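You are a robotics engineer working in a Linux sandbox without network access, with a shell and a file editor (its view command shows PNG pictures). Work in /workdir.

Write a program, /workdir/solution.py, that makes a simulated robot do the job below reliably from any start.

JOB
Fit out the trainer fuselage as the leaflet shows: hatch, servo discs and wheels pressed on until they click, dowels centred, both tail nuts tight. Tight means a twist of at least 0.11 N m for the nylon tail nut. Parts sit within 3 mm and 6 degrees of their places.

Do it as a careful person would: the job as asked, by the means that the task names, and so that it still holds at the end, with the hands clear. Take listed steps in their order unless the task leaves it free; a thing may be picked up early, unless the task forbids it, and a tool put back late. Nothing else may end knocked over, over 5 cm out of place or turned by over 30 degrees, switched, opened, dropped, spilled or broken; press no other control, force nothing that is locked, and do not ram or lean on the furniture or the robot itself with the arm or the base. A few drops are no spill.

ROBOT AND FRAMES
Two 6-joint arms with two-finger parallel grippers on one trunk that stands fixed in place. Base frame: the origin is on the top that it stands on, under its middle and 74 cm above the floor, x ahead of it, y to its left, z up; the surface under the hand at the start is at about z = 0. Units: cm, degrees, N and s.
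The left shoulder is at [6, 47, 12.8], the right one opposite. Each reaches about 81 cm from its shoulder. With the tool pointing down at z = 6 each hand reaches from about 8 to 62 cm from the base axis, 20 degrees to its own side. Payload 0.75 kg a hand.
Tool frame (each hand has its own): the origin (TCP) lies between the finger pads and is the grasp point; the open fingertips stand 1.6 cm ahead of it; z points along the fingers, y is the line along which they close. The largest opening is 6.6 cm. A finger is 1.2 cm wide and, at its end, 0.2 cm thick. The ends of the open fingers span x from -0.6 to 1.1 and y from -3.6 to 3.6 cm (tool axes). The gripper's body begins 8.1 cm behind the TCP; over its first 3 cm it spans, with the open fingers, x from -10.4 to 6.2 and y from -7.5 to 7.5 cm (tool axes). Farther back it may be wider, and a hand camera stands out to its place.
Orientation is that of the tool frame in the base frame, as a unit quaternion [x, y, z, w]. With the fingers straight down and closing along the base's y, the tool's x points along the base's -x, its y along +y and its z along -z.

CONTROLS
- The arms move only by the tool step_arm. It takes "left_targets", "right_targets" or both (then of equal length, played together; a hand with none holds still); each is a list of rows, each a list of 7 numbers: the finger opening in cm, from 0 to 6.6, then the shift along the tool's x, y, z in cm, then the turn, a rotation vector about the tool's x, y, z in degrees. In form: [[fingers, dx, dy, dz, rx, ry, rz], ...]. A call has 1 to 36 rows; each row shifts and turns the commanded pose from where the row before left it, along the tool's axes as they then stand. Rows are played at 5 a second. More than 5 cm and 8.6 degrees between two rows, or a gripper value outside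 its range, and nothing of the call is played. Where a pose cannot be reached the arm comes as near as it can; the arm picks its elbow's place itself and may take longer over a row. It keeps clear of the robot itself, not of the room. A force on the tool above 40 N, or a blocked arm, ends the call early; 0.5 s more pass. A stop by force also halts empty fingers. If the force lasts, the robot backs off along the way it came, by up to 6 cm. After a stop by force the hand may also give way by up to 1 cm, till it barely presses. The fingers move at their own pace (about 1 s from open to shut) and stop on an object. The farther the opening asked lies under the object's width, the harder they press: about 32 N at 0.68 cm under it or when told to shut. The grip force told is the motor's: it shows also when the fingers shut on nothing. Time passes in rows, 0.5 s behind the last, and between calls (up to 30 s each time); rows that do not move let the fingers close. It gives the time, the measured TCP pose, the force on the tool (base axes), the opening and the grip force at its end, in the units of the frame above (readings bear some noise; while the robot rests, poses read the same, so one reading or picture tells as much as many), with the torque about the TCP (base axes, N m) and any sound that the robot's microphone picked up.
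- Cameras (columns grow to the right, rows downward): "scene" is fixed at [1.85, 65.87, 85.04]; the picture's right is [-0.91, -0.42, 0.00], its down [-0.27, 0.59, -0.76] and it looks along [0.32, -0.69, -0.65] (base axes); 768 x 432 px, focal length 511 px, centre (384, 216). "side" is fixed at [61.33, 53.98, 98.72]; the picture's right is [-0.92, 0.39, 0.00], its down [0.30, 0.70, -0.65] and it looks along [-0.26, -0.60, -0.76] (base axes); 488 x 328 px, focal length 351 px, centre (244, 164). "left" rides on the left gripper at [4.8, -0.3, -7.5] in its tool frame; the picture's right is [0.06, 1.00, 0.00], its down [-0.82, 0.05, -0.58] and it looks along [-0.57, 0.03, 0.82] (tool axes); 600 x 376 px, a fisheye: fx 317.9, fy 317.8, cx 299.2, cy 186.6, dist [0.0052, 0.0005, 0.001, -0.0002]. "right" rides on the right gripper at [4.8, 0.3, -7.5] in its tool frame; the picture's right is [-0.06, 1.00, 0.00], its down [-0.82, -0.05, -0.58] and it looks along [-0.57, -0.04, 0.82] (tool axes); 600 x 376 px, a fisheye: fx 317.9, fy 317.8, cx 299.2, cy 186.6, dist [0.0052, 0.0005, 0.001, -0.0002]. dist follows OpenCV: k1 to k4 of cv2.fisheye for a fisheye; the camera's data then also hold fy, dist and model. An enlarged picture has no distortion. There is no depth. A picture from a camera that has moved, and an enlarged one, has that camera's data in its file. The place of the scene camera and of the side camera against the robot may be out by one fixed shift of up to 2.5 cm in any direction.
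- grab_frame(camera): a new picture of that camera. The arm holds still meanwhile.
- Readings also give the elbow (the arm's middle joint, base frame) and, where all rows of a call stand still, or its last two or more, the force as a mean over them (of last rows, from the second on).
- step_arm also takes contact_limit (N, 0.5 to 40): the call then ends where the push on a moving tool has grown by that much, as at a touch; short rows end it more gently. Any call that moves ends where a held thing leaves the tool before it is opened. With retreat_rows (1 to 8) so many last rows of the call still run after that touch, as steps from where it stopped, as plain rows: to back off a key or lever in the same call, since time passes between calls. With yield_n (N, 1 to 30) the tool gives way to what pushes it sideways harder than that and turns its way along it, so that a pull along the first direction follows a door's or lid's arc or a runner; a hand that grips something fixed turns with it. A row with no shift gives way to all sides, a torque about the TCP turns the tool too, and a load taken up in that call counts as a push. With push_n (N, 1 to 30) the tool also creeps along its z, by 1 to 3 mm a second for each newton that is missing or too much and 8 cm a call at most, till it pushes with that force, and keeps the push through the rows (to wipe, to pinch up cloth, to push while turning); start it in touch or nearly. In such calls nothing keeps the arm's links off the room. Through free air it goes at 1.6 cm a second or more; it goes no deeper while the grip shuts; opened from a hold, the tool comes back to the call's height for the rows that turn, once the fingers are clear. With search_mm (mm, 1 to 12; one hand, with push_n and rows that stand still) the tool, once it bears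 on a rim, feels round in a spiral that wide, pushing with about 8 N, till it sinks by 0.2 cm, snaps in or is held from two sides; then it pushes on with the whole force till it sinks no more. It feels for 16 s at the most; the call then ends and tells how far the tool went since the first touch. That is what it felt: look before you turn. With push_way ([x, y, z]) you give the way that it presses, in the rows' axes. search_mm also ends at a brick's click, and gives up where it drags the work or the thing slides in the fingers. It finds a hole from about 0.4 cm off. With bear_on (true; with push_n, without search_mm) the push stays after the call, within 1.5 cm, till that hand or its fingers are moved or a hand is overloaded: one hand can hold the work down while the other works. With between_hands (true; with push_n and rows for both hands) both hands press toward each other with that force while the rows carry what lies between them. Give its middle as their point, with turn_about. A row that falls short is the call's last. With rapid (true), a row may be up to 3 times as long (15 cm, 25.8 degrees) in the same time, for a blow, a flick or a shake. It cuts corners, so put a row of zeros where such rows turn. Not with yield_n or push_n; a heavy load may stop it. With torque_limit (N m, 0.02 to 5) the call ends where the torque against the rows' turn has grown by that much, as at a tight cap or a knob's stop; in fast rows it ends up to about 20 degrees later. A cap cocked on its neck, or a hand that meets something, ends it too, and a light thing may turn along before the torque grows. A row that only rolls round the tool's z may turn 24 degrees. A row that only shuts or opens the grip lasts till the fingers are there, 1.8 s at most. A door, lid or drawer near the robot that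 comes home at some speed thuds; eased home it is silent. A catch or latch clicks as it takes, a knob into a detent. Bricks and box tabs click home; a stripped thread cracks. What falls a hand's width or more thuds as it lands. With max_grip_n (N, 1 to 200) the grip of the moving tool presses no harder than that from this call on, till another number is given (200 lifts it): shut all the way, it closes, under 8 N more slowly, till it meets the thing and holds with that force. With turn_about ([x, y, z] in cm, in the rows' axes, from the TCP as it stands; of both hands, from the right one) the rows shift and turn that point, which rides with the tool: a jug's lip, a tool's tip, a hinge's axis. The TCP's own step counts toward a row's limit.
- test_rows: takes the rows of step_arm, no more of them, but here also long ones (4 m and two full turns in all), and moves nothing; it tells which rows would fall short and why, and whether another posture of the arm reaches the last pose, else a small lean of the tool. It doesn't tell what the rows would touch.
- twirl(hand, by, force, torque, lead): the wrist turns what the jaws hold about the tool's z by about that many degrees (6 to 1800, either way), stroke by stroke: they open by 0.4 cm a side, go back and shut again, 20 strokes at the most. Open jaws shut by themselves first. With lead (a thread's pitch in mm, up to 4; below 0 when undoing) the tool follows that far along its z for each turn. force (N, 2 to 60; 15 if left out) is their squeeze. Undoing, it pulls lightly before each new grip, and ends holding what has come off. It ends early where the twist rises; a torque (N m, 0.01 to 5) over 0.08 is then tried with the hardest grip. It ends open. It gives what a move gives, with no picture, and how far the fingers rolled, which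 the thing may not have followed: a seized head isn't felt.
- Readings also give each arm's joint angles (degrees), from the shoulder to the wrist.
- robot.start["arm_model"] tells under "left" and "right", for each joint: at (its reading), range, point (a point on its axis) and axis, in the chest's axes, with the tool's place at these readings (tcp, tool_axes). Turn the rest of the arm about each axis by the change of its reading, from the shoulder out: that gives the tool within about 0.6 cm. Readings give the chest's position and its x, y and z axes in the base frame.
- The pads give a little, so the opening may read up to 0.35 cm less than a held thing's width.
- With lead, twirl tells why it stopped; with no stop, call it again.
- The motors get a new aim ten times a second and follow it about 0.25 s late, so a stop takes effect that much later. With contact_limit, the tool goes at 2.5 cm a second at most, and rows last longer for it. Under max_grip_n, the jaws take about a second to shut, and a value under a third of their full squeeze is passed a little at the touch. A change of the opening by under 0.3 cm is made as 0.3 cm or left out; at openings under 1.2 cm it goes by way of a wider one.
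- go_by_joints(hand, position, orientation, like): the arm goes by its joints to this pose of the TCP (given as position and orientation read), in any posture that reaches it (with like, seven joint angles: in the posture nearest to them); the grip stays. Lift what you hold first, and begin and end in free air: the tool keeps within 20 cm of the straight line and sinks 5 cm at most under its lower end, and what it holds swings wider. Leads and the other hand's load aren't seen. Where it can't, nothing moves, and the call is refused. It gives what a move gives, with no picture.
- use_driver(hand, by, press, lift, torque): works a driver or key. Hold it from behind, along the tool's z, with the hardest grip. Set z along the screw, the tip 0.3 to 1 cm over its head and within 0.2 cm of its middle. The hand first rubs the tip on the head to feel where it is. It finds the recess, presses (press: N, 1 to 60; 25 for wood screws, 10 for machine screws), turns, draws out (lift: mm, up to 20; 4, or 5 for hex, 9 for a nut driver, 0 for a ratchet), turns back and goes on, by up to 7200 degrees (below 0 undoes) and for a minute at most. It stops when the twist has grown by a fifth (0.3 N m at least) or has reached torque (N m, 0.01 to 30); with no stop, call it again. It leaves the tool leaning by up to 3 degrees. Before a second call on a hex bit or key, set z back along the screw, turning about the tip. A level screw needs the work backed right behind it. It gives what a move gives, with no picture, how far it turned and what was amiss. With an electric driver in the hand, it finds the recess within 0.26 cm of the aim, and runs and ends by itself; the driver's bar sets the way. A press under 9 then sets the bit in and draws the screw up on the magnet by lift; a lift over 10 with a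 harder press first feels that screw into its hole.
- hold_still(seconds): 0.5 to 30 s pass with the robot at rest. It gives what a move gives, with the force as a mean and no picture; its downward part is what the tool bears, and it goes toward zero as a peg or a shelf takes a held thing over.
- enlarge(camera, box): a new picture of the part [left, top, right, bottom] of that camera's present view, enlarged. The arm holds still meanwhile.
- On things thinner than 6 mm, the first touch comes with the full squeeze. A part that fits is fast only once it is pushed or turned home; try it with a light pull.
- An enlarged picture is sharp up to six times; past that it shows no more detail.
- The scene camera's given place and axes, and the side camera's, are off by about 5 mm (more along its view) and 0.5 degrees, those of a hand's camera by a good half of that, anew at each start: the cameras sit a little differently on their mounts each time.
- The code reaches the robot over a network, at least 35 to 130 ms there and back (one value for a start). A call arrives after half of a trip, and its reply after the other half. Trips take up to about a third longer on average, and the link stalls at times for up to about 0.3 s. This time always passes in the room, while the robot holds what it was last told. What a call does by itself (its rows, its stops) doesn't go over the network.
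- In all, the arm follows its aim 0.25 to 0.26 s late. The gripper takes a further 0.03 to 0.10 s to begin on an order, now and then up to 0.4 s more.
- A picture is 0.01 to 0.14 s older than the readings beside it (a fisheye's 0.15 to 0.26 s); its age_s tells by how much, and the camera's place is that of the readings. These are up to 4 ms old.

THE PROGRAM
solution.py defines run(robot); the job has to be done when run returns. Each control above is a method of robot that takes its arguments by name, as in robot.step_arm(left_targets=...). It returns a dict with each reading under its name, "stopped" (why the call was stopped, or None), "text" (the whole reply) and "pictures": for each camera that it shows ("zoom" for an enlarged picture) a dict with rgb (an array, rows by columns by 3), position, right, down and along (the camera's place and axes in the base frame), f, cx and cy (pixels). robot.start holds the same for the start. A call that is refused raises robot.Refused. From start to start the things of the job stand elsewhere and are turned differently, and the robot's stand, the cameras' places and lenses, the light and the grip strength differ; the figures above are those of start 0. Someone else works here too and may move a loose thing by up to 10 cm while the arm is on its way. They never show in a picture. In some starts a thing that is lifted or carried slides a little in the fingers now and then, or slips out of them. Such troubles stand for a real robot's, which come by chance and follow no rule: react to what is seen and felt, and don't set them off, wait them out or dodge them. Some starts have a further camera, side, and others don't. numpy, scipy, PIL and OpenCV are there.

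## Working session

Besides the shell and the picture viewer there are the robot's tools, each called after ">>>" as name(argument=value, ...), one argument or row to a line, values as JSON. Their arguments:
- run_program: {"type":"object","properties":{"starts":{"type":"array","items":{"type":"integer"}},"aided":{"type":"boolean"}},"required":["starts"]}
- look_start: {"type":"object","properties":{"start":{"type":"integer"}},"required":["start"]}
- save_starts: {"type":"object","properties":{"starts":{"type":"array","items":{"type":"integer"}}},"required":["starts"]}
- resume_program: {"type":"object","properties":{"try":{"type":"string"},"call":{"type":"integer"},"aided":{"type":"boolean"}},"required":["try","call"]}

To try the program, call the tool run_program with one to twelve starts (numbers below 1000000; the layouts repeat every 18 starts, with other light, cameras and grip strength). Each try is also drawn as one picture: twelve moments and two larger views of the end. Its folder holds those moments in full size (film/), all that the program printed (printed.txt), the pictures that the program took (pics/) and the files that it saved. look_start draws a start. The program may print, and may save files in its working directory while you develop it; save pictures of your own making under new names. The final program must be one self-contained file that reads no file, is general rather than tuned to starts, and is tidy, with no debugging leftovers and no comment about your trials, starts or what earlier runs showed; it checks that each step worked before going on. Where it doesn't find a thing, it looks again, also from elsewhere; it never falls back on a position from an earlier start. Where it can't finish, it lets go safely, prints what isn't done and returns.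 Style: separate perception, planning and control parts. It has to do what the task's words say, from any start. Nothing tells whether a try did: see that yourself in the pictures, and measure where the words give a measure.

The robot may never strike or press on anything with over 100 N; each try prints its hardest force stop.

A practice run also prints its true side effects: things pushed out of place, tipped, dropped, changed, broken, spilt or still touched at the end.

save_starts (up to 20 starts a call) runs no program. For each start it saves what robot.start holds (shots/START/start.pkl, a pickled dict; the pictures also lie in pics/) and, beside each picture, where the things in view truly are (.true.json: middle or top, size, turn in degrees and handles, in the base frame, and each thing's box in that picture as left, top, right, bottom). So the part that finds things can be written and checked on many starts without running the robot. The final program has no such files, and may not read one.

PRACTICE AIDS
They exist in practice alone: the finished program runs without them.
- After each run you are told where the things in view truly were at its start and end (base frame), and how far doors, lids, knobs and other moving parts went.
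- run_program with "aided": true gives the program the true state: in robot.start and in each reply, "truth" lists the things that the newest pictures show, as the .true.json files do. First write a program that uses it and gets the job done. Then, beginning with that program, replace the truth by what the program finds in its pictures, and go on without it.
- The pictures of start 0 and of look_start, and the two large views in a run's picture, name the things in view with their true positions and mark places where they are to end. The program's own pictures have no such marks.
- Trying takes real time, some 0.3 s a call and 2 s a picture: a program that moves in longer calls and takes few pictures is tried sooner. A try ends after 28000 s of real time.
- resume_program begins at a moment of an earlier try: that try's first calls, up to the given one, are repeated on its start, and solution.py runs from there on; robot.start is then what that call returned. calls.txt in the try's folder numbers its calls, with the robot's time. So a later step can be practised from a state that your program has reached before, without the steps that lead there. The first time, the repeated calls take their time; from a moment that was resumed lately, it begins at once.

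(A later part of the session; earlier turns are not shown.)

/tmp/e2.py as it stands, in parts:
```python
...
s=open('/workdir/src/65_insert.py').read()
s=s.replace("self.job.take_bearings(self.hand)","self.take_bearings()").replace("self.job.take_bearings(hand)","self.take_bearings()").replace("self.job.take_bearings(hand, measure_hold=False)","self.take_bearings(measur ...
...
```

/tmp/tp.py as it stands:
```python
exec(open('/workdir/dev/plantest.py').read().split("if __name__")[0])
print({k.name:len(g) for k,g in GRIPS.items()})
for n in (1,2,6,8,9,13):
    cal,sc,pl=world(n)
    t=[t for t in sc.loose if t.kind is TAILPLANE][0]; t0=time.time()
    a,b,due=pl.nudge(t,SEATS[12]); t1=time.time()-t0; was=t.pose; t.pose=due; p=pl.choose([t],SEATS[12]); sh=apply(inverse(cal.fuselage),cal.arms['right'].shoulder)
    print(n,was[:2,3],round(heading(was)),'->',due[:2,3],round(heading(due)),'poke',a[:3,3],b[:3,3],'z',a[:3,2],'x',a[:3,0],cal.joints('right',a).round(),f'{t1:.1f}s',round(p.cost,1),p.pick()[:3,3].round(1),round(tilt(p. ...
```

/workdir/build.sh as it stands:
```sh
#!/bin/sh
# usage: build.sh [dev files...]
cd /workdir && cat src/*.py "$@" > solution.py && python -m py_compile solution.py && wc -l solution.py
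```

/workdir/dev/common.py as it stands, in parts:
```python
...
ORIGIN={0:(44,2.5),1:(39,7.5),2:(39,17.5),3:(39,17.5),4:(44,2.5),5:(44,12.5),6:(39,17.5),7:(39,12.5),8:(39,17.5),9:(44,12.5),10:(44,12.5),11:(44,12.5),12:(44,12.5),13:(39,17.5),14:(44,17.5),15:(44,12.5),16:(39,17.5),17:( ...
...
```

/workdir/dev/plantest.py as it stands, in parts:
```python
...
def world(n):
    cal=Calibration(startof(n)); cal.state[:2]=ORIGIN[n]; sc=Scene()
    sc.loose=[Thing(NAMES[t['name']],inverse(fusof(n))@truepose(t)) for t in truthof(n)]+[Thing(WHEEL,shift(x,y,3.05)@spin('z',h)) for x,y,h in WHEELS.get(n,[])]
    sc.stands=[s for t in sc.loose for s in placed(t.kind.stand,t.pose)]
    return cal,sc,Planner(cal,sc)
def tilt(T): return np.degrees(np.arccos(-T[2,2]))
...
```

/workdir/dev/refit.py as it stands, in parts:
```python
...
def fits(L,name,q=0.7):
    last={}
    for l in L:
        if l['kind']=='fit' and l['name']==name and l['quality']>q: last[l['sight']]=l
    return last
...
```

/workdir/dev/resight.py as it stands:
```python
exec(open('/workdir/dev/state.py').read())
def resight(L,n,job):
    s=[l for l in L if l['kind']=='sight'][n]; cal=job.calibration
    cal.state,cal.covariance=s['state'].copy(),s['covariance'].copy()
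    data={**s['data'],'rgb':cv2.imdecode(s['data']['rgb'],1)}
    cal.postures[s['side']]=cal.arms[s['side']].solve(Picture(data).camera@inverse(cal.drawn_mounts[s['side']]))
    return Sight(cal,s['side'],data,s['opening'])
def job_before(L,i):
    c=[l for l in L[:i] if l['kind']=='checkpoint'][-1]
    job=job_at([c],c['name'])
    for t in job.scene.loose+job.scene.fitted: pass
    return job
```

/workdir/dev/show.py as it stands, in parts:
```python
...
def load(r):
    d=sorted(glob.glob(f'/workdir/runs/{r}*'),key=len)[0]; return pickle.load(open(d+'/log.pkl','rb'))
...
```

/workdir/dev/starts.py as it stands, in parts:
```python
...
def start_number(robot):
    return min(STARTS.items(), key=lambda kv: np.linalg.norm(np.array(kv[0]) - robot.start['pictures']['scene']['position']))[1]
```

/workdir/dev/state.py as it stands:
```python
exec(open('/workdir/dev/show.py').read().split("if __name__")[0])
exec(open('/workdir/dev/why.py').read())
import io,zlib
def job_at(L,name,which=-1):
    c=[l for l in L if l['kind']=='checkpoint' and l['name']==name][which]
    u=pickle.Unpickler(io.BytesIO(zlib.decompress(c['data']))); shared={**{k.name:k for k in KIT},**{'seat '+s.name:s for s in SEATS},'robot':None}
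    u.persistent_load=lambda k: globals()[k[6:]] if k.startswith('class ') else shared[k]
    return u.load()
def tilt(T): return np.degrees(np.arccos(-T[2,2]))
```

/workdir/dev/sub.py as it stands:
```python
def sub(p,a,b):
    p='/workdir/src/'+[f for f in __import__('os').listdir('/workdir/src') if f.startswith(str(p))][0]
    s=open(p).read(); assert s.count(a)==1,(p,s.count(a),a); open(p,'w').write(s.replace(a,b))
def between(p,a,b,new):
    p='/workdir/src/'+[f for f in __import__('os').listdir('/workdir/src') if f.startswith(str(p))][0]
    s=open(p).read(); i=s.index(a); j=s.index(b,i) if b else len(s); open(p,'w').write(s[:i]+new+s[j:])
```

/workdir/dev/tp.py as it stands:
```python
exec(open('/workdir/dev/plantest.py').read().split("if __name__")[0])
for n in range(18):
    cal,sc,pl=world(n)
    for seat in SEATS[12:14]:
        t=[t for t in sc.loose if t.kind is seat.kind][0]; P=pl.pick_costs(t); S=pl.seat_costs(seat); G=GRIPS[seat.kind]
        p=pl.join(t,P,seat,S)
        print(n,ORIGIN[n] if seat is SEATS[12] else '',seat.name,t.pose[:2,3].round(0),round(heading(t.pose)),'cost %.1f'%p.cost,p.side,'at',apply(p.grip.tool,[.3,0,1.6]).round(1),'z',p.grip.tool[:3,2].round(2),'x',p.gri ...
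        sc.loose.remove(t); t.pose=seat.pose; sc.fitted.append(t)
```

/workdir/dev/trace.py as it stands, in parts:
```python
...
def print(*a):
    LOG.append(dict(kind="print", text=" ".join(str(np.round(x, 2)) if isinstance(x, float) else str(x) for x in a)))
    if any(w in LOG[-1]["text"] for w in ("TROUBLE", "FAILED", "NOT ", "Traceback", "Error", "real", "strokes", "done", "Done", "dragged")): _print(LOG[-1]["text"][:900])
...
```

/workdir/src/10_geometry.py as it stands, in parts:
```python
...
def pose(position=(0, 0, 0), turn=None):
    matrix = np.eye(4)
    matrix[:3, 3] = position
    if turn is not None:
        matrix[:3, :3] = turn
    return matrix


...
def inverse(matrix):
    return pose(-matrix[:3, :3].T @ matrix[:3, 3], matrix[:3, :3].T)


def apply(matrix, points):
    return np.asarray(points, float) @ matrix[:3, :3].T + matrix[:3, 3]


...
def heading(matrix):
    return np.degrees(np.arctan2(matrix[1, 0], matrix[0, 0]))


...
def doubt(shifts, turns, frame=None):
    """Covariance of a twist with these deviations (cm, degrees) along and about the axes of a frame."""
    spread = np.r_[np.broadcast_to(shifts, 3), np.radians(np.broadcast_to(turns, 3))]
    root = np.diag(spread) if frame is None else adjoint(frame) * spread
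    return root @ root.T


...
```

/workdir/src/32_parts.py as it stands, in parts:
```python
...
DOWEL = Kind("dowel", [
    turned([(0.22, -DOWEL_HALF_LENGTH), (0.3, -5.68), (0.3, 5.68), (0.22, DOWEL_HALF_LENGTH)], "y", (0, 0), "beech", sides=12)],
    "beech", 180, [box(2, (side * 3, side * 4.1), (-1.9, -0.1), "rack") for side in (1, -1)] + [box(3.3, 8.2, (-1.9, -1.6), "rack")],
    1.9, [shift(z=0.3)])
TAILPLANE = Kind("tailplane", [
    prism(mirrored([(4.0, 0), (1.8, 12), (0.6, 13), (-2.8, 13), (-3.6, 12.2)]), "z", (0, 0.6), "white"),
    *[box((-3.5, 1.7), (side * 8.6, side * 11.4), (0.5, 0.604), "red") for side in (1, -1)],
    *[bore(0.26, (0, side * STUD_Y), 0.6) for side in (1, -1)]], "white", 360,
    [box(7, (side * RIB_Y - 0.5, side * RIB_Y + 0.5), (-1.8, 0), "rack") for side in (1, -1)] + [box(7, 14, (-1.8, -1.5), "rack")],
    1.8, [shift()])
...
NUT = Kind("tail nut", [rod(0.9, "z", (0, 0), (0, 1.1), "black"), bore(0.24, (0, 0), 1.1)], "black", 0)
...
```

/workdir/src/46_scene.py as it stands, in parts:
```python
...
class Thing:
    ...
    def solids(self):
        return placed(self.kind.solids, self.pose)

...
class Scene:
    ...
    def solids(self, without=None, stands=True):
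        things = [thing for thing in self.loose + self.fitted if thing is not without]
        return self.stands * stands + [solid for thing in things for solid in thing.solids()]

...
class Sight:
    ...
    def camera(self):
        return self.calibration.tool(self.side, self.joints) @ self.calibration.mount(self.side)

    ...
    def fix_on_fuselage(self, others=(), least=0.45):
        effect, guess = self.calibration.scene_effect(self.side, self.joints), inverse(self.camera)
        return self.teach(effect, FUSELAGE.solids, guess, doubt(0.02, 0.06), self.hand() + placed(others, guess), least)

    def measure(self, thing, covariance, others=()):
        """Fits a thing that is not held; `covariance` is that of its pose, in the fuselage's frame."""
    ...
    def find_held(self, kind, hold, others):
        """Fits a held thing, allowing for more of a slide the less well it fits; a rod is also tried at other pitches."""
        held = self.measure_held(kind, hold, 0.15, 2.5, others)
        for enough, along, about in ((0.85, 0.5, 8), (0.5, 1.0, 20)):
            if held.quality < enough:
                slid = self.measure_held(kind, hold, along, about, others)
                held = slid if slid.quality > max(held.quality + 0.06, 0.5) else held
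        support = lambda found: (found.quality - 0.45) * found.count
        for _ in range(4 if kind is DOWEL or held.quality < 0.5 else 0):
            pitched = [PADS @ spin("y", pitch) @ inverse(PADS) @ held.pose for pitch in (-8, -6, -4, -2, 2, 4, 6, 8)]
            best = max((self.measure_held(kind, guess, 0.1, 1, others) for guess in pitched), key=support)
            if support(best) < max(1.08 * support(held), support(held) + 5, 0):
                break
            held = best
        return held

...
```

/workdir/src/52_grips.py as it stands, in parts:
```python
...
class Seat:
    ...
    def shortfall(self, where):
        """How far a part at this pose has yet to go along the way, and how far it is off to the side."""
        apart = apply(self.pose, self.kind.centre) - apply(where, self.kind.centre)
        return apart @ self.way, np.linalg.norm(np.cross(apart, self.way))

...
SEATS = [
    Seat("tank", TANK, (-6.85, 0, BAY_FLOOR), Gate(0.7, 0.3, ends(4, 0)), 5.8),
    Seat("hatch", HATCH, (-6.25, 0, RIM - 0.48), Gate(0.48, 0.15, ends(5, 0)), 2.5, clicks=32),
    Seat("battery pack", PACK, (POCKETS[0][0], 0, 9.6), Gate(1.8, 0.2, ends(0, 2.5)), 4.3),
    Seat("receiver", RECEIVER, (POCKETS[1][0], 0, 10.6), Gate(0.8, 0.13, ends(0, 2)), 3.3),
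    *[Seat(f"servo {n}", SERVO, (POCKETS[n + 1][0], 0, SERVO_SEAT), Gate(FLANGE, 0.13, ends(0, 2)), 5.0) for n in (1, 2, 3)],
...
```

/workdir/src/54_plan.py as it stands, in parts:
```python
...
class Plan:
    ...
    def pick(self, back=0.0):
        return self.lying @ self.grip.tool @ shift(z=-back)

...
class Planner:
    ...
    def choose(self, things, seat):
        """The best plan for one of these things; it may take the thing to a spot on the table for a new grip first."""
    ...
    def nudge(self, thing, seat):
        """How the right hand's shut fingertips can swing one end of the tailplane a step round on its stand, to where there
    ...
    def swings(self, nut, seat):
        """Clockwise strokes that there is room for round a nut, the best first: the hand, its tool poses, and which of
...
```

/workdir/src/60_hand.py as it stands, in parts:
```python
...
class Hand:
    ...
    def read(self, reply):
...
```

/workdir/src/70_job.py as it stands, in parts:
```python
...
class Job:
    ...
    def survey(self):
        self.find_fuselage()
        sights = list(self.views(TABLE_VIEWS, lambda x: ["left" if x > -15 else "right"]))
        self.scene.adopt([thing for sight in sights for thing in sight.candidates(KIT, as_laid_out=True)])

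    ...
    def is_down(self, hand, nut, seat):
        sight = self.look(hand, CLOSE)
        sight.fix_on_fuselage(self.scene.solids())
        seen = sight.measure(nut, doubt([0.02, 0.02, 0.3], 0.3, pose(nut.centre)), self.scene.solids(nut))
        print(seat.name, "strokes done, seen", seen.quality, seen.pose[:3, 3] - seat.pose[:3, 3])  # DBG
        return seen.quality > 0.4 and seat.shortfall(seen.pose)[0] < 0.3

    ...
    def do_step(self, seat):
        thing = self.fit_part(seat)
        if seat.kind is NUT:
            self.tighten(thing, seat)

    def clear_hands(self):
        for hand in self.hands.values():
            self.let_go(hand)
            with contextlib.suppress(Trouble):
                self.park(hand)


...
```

```bash
cd /workdir; cat > /tmp/t2.py <<'E'
exec(open('/workdir/dev/resight.py').read())
for run in sys.argv[1:]:
    L=load(run)
    for i,l in enumerate(L):
        if l['kind']=='fit' and l['name']=='tail nut' and ('inspect' in l['by'] or 'tighten' in l['by']):
            job=job_before(L,i); s=resight(L,l['sight'],job)
            p=s.camera@l['pose']; seat=min(SEATS[14:16],key=lambda q:np.linalg.norm(q.pose[:3,3]-p[:3,3]))
            if np.linalg.norm(seat.pose[:3,3]-p[:3,3])>2: continue
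            nut=Thing(NUT,seat.pose); job.scene.fitted.append(nut)
            s.fix_on_fuselage(job.scene.solids())
            r=s.measure(nut,doubt([0.02,0.02,0.3],0.3,pose(nut.centre)),job.scene.solids(nut))
            print(run,'s',l['sight'],seat.name,'tighten' in l['by'],f"old q{l['quality']:.2f}",p[:3,3]-seat.pose[:3,3],f"new q{r.quality:.2f}",r.pose[:3,3]-seat.pose[:3,3])
E
python /tmp/t2.py 026_start17 026_start8 026_start1 026_start6; python /tmp/tp.py
```

```text
026_start17 s 38 left tail nut False old q0.90 [ 0.01 -0.15  0.32] new q0.89 [-0.02 -0.13  0.34]
026_start17 s 45 right tail nut False old q0.91 [ 0.01 -0.03  0.1 ] new q0.91 [ 0.03 -0.04  0.06]
026_start17 s 47 right tail nut True old q0.89 [ 0.02 -0.03 -0.31] new q0.90 [ 0.03 -0.03 -0.31]
026_start8 s 43 left tail nut False old q0.80 [ 0.03 -0.06  0.52] new q0.80 [ 0.04 -0.04  0.5 ]
026_start8 s 45 left tail nut True old q0.89 [ 0.01 -0.06  0.12] new q0.89 [ 0.06 -0.03  0.09]
026_start1 s 38 right tail nut False old q0.92 [ 0.04 -0.05  0.28] new q0.92 [ 0.05 -0.06  0.28]
026_start1 s 40 right tail nut True old q0.94 [ 0.02 -0.07 -0.18] new q0.93 [ 0.01 -0.07 -0.19]
{'tank': 26, 'hatch': 48, 'battery pack': 26, 'receiver': 26, 'servo': 26, 'servo disc': 18, 'dowel': 7, 'tailplane': 80, 'fin': 118, 'tail nut': 25, 'wheel': 10}Traceback (most recent call last):
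  File "/tmp/tp.py", line 7, in <module>
    print(n,was[:2,3],round(heading(was)),'->',due[:2,3],round(heading(due)),'poke',a[:3,3],b[:3,3],'z',a[:3,2],'x',a[:3,0],cal.joints('right',a).round(),f'{t1:.1f}s',round(p.cost,1),p.pick()[:3,3].round(1),round(tilt(p.pick())),'r',round(np.linalg.norm((p.pick()[:3,3]-sh)[:2]),1))
                                                                                                                                                                             ^^^^^^
AttributeError: 'NoneType' object has no attribute 'cost'
```

```bash
cd /workdir; cat > /tmp/e4.py <<'E'
exec(open('/workdir/dev/sub.py').read())
sub(46,"""        for _ in range(4 if kind is DOWEL or held.quality < 0.5 else 0):
""","""        for _ in range(4 if held.quality < 0.62 else 0):
""")
sub(46,"max(1.08 * support(held), support(held) + 5, 0):","max(support(held), 0) + 5:")
sub(46,"the less well it fits; a rod is also tried at other pitches.","and of a swivel the less well it fits.")
sub(46,"allowing for more of a slide and","allowing for more of a slide and")
sub(70,"seat.shortfall(seen.pose)[0] < 0.3","seat.shortfall(seen.pose)[0] < 0.4")
E
python /tmp/e4.py
cat > /tmp/tp.py <<'E'
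exec(open('/workdir/dev/plantest.py').read().split("if __name__")[0])
for n in (1,2,6,8,9,13,3,16):
    cal,sc,pl=world(n); sh=apply(inverse(cal.fuselage),cal.arms['right'].shoulder)
    t=[t for t in sc.loose if t.kind is TAILPLANE][0]
    for k in range(5):
        p=pl.choose([t],SEATS[12])
        if p: print(n,'grip',round(p.cost,1),p.pick()[:3,3].round(1),round(tilt(p.pick())),'r',round(np.linalg.norm((p.pick()[:3,3]-sh)[:2]),1)); break
        try: a,b,due=pl.nudge(t,SEATS[12])
        except Trouble as e: print(n,e); break
        print(n,t.pose[:2,3],round(heading(t.pose)),'->',due[:2,3],round(heading(due)),'poke',a[:3,3],b[:3,3],'z',a[:3,2]); t.pose=due
cal,sc,pl=world(17)
for i in (12,13):
    t=[t for t in sc.loose if t.kind is SEATS[i].kind][0]; t.pose=SEATS[i].pose
for n in (17,0,1,7,2,14):
    cal.state[:2]=ORIGIN[n]
    for i in (14,15):
        nut=Thing(NUT,SEATS[i].pose); t0=time.time()
        print(n,i,[(s[0],len(T),round(tilt(T[0])),int(e)) for s,T,e in itertools.islice(pl.swings(nut,SEATS[i]),4)],round(time.time()-t0,1))
E
python /tmp/tp.py
```

```text
1 [-71.1   14.88] 6 -> [-70.22  15.03] 14 poke [-74.59   4.77   2.94] [-71.91   5.05   3.19] z [-0.57 -0.22 -0.79]
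1 [-70.22  15.03] 14 -> [-69.37  15.29] 21 poke [-72.25   4.26   3.04] [-69.62   4.89   3.29] z [-0.49 -0.12 -0.87]
1 grip 0.4 [-66.5   6.1   3. ] 15 r 29.4
2 [-69.9    5.41] -3 -> [-69.02   5.31] -11 poke [-74.06  15.04   2.94] [-71.36  14.89   3.19] z [-0.51  0.33 -0.79]
2 grip 2.6 [-67.9  14.5   3. ] 0 r 18.9
6 [-71.2    5.22] -6 -> [-70.32   5.07] -14 poke [-74.69  15.33   2.94] [-72.01  15.05   3.19] z [-0.57  0.22 -0.79]
6 [-70.32   5.07] -14 -> [-69.47   4.81] -21 poke [-72.65  15.29   2.94] [-70.03  14.66   3.19] z [-0.44  0.42 -0.79]
6 grip 1.0 [-66.4  14.9   2.8] 15 r 18.2
8 [-69.5    8.12] -6 -> [-68.62   7.97] -14 poke [-73.14  17.95   2.94] [-70.46  17.67   3.19] z [-0.49  0.36 -0.79]
8 grip 1.5 [-67.1  16.9   2.8] 15 r 16.4
9 [-70.2  -4.4] 0 -> [-69.31  -4.46] -8 poke [-74.6    5.6    2.94] [-71.9    5.6    3.19] z [-0.61  0.   -0.79]
9 grip 10.2 [-68.6   7.1   2.8] 15 r 32.2
13 [-67.57  -2.19] -32 -> [-68.35  -1.77] -24 poke [-59.37   4.37   3.33] [-61.66   5.8    3.58] z [ 0.37 -0.11 -0.92]
13 [-68.35  -1.77] -24 -> [-68.95  -1.53] -19 poke [-60.92   5.83   3.3 ] [-62.83   6.7    3.55] z [ 0.24 -0.11 -0.97]
13 grip 0.4 [-66.6   7.2   2.8] 15 r 25.9
3 grip 3.5 [-67.5   2.9   3. ] 0 r 30.2
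16 grip 1.7 [-67.6   3.3   3. ] 0 r 29.8
17 14 [('r', 22, 35, 0), ('r', 20, 30, 0), ('r', 16, 25, 15), ('r', 14, 20, 1)] 0.6
17 15 [('r', 18, 20, 5), ('r', 9, 30, 4), ('r', 7, 25, 1), ('r', 7, 25, 1)] 0.5
0 14 [('r', 22, 35, 0), ('r', 20, 30, 0), ('r', 16, 25, 15), ('r', 14, 20, 1)] 0.6
0 15 [('r', 18, 20, 5), ('r', 10, 30, 1), ('r', 8, 25, 0), ('r', 7, 20, 0)] 0.6
1 14 [('r', 22, 35, 0), ('r', 20, 30, 0), ('r', 16, 25, 15), ('r', 14, 20, 1)] 0.9
1 15 [('r', 18, 20, 5), ('r', 11, 40, 0), ('r', 10, 35, 1), ('r', 9, 30, 1)] 0.6
7 14 [('r', 22, 35, 0), ('r', 20, 30, 0), ('r', 16, 25, 15), ('r', 14, 20, 1)] 0.6
7 15 [('r', 18, 20, 5), ('r', 11, 40, 5), ('r', 10, 35, 2), ('r', 9, 30, 1)] 0.6
2 14 [('r', 16, 25, 15), ('r', 14, 20, 1), ('r', 14, 25, 0), ('r', 13, 20, 1)] 0.6
2 15 [('r', 18, 20, 5), ('r', 11, 35, 3), ('r', 10, 30, 0), ('r', 11, 40, 4)] 0.6
14 14 [('r', 22, 35, 0), ('r', 20, 30, 0), ('r', 16, 25, 15), ('r', 14, 20, 1)] 0.5
14 15 [('r', 18, 20, 5), ('r', 10, 30, 5), ('r', 8, 25, 0), ('r', 7, 20, 0)] 0.5
```

```bash
cd /workdir; cat > dev/x3.py <<'E'
TIME_LIMIT = 1000
def experiment(robot):
    n = start_number(robot)
    job = Job(robot); job.survey()
    todo = {0: (10, 16, 17), 4: (10, 16, 17), 10: (16, 17, 10), 5: (16, 17, 10), 15: (16, 17), 14: (16, 17)}.get(n, (16, 17, 12))
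    for i in todo:
        try: job.do_step(SEATS[i]); print(SEATS[i].name, "done at", job.hands["left"].reply["t"], job.hands["right"].reply["t"])
        except Trouble as e: print(SEATS[i].name, "FAILED", e)
    job.clear_hands()
E
./build.sh dev/trace.py dev/starts.py dev/x3.py
```

```text
2435 solution.py
```

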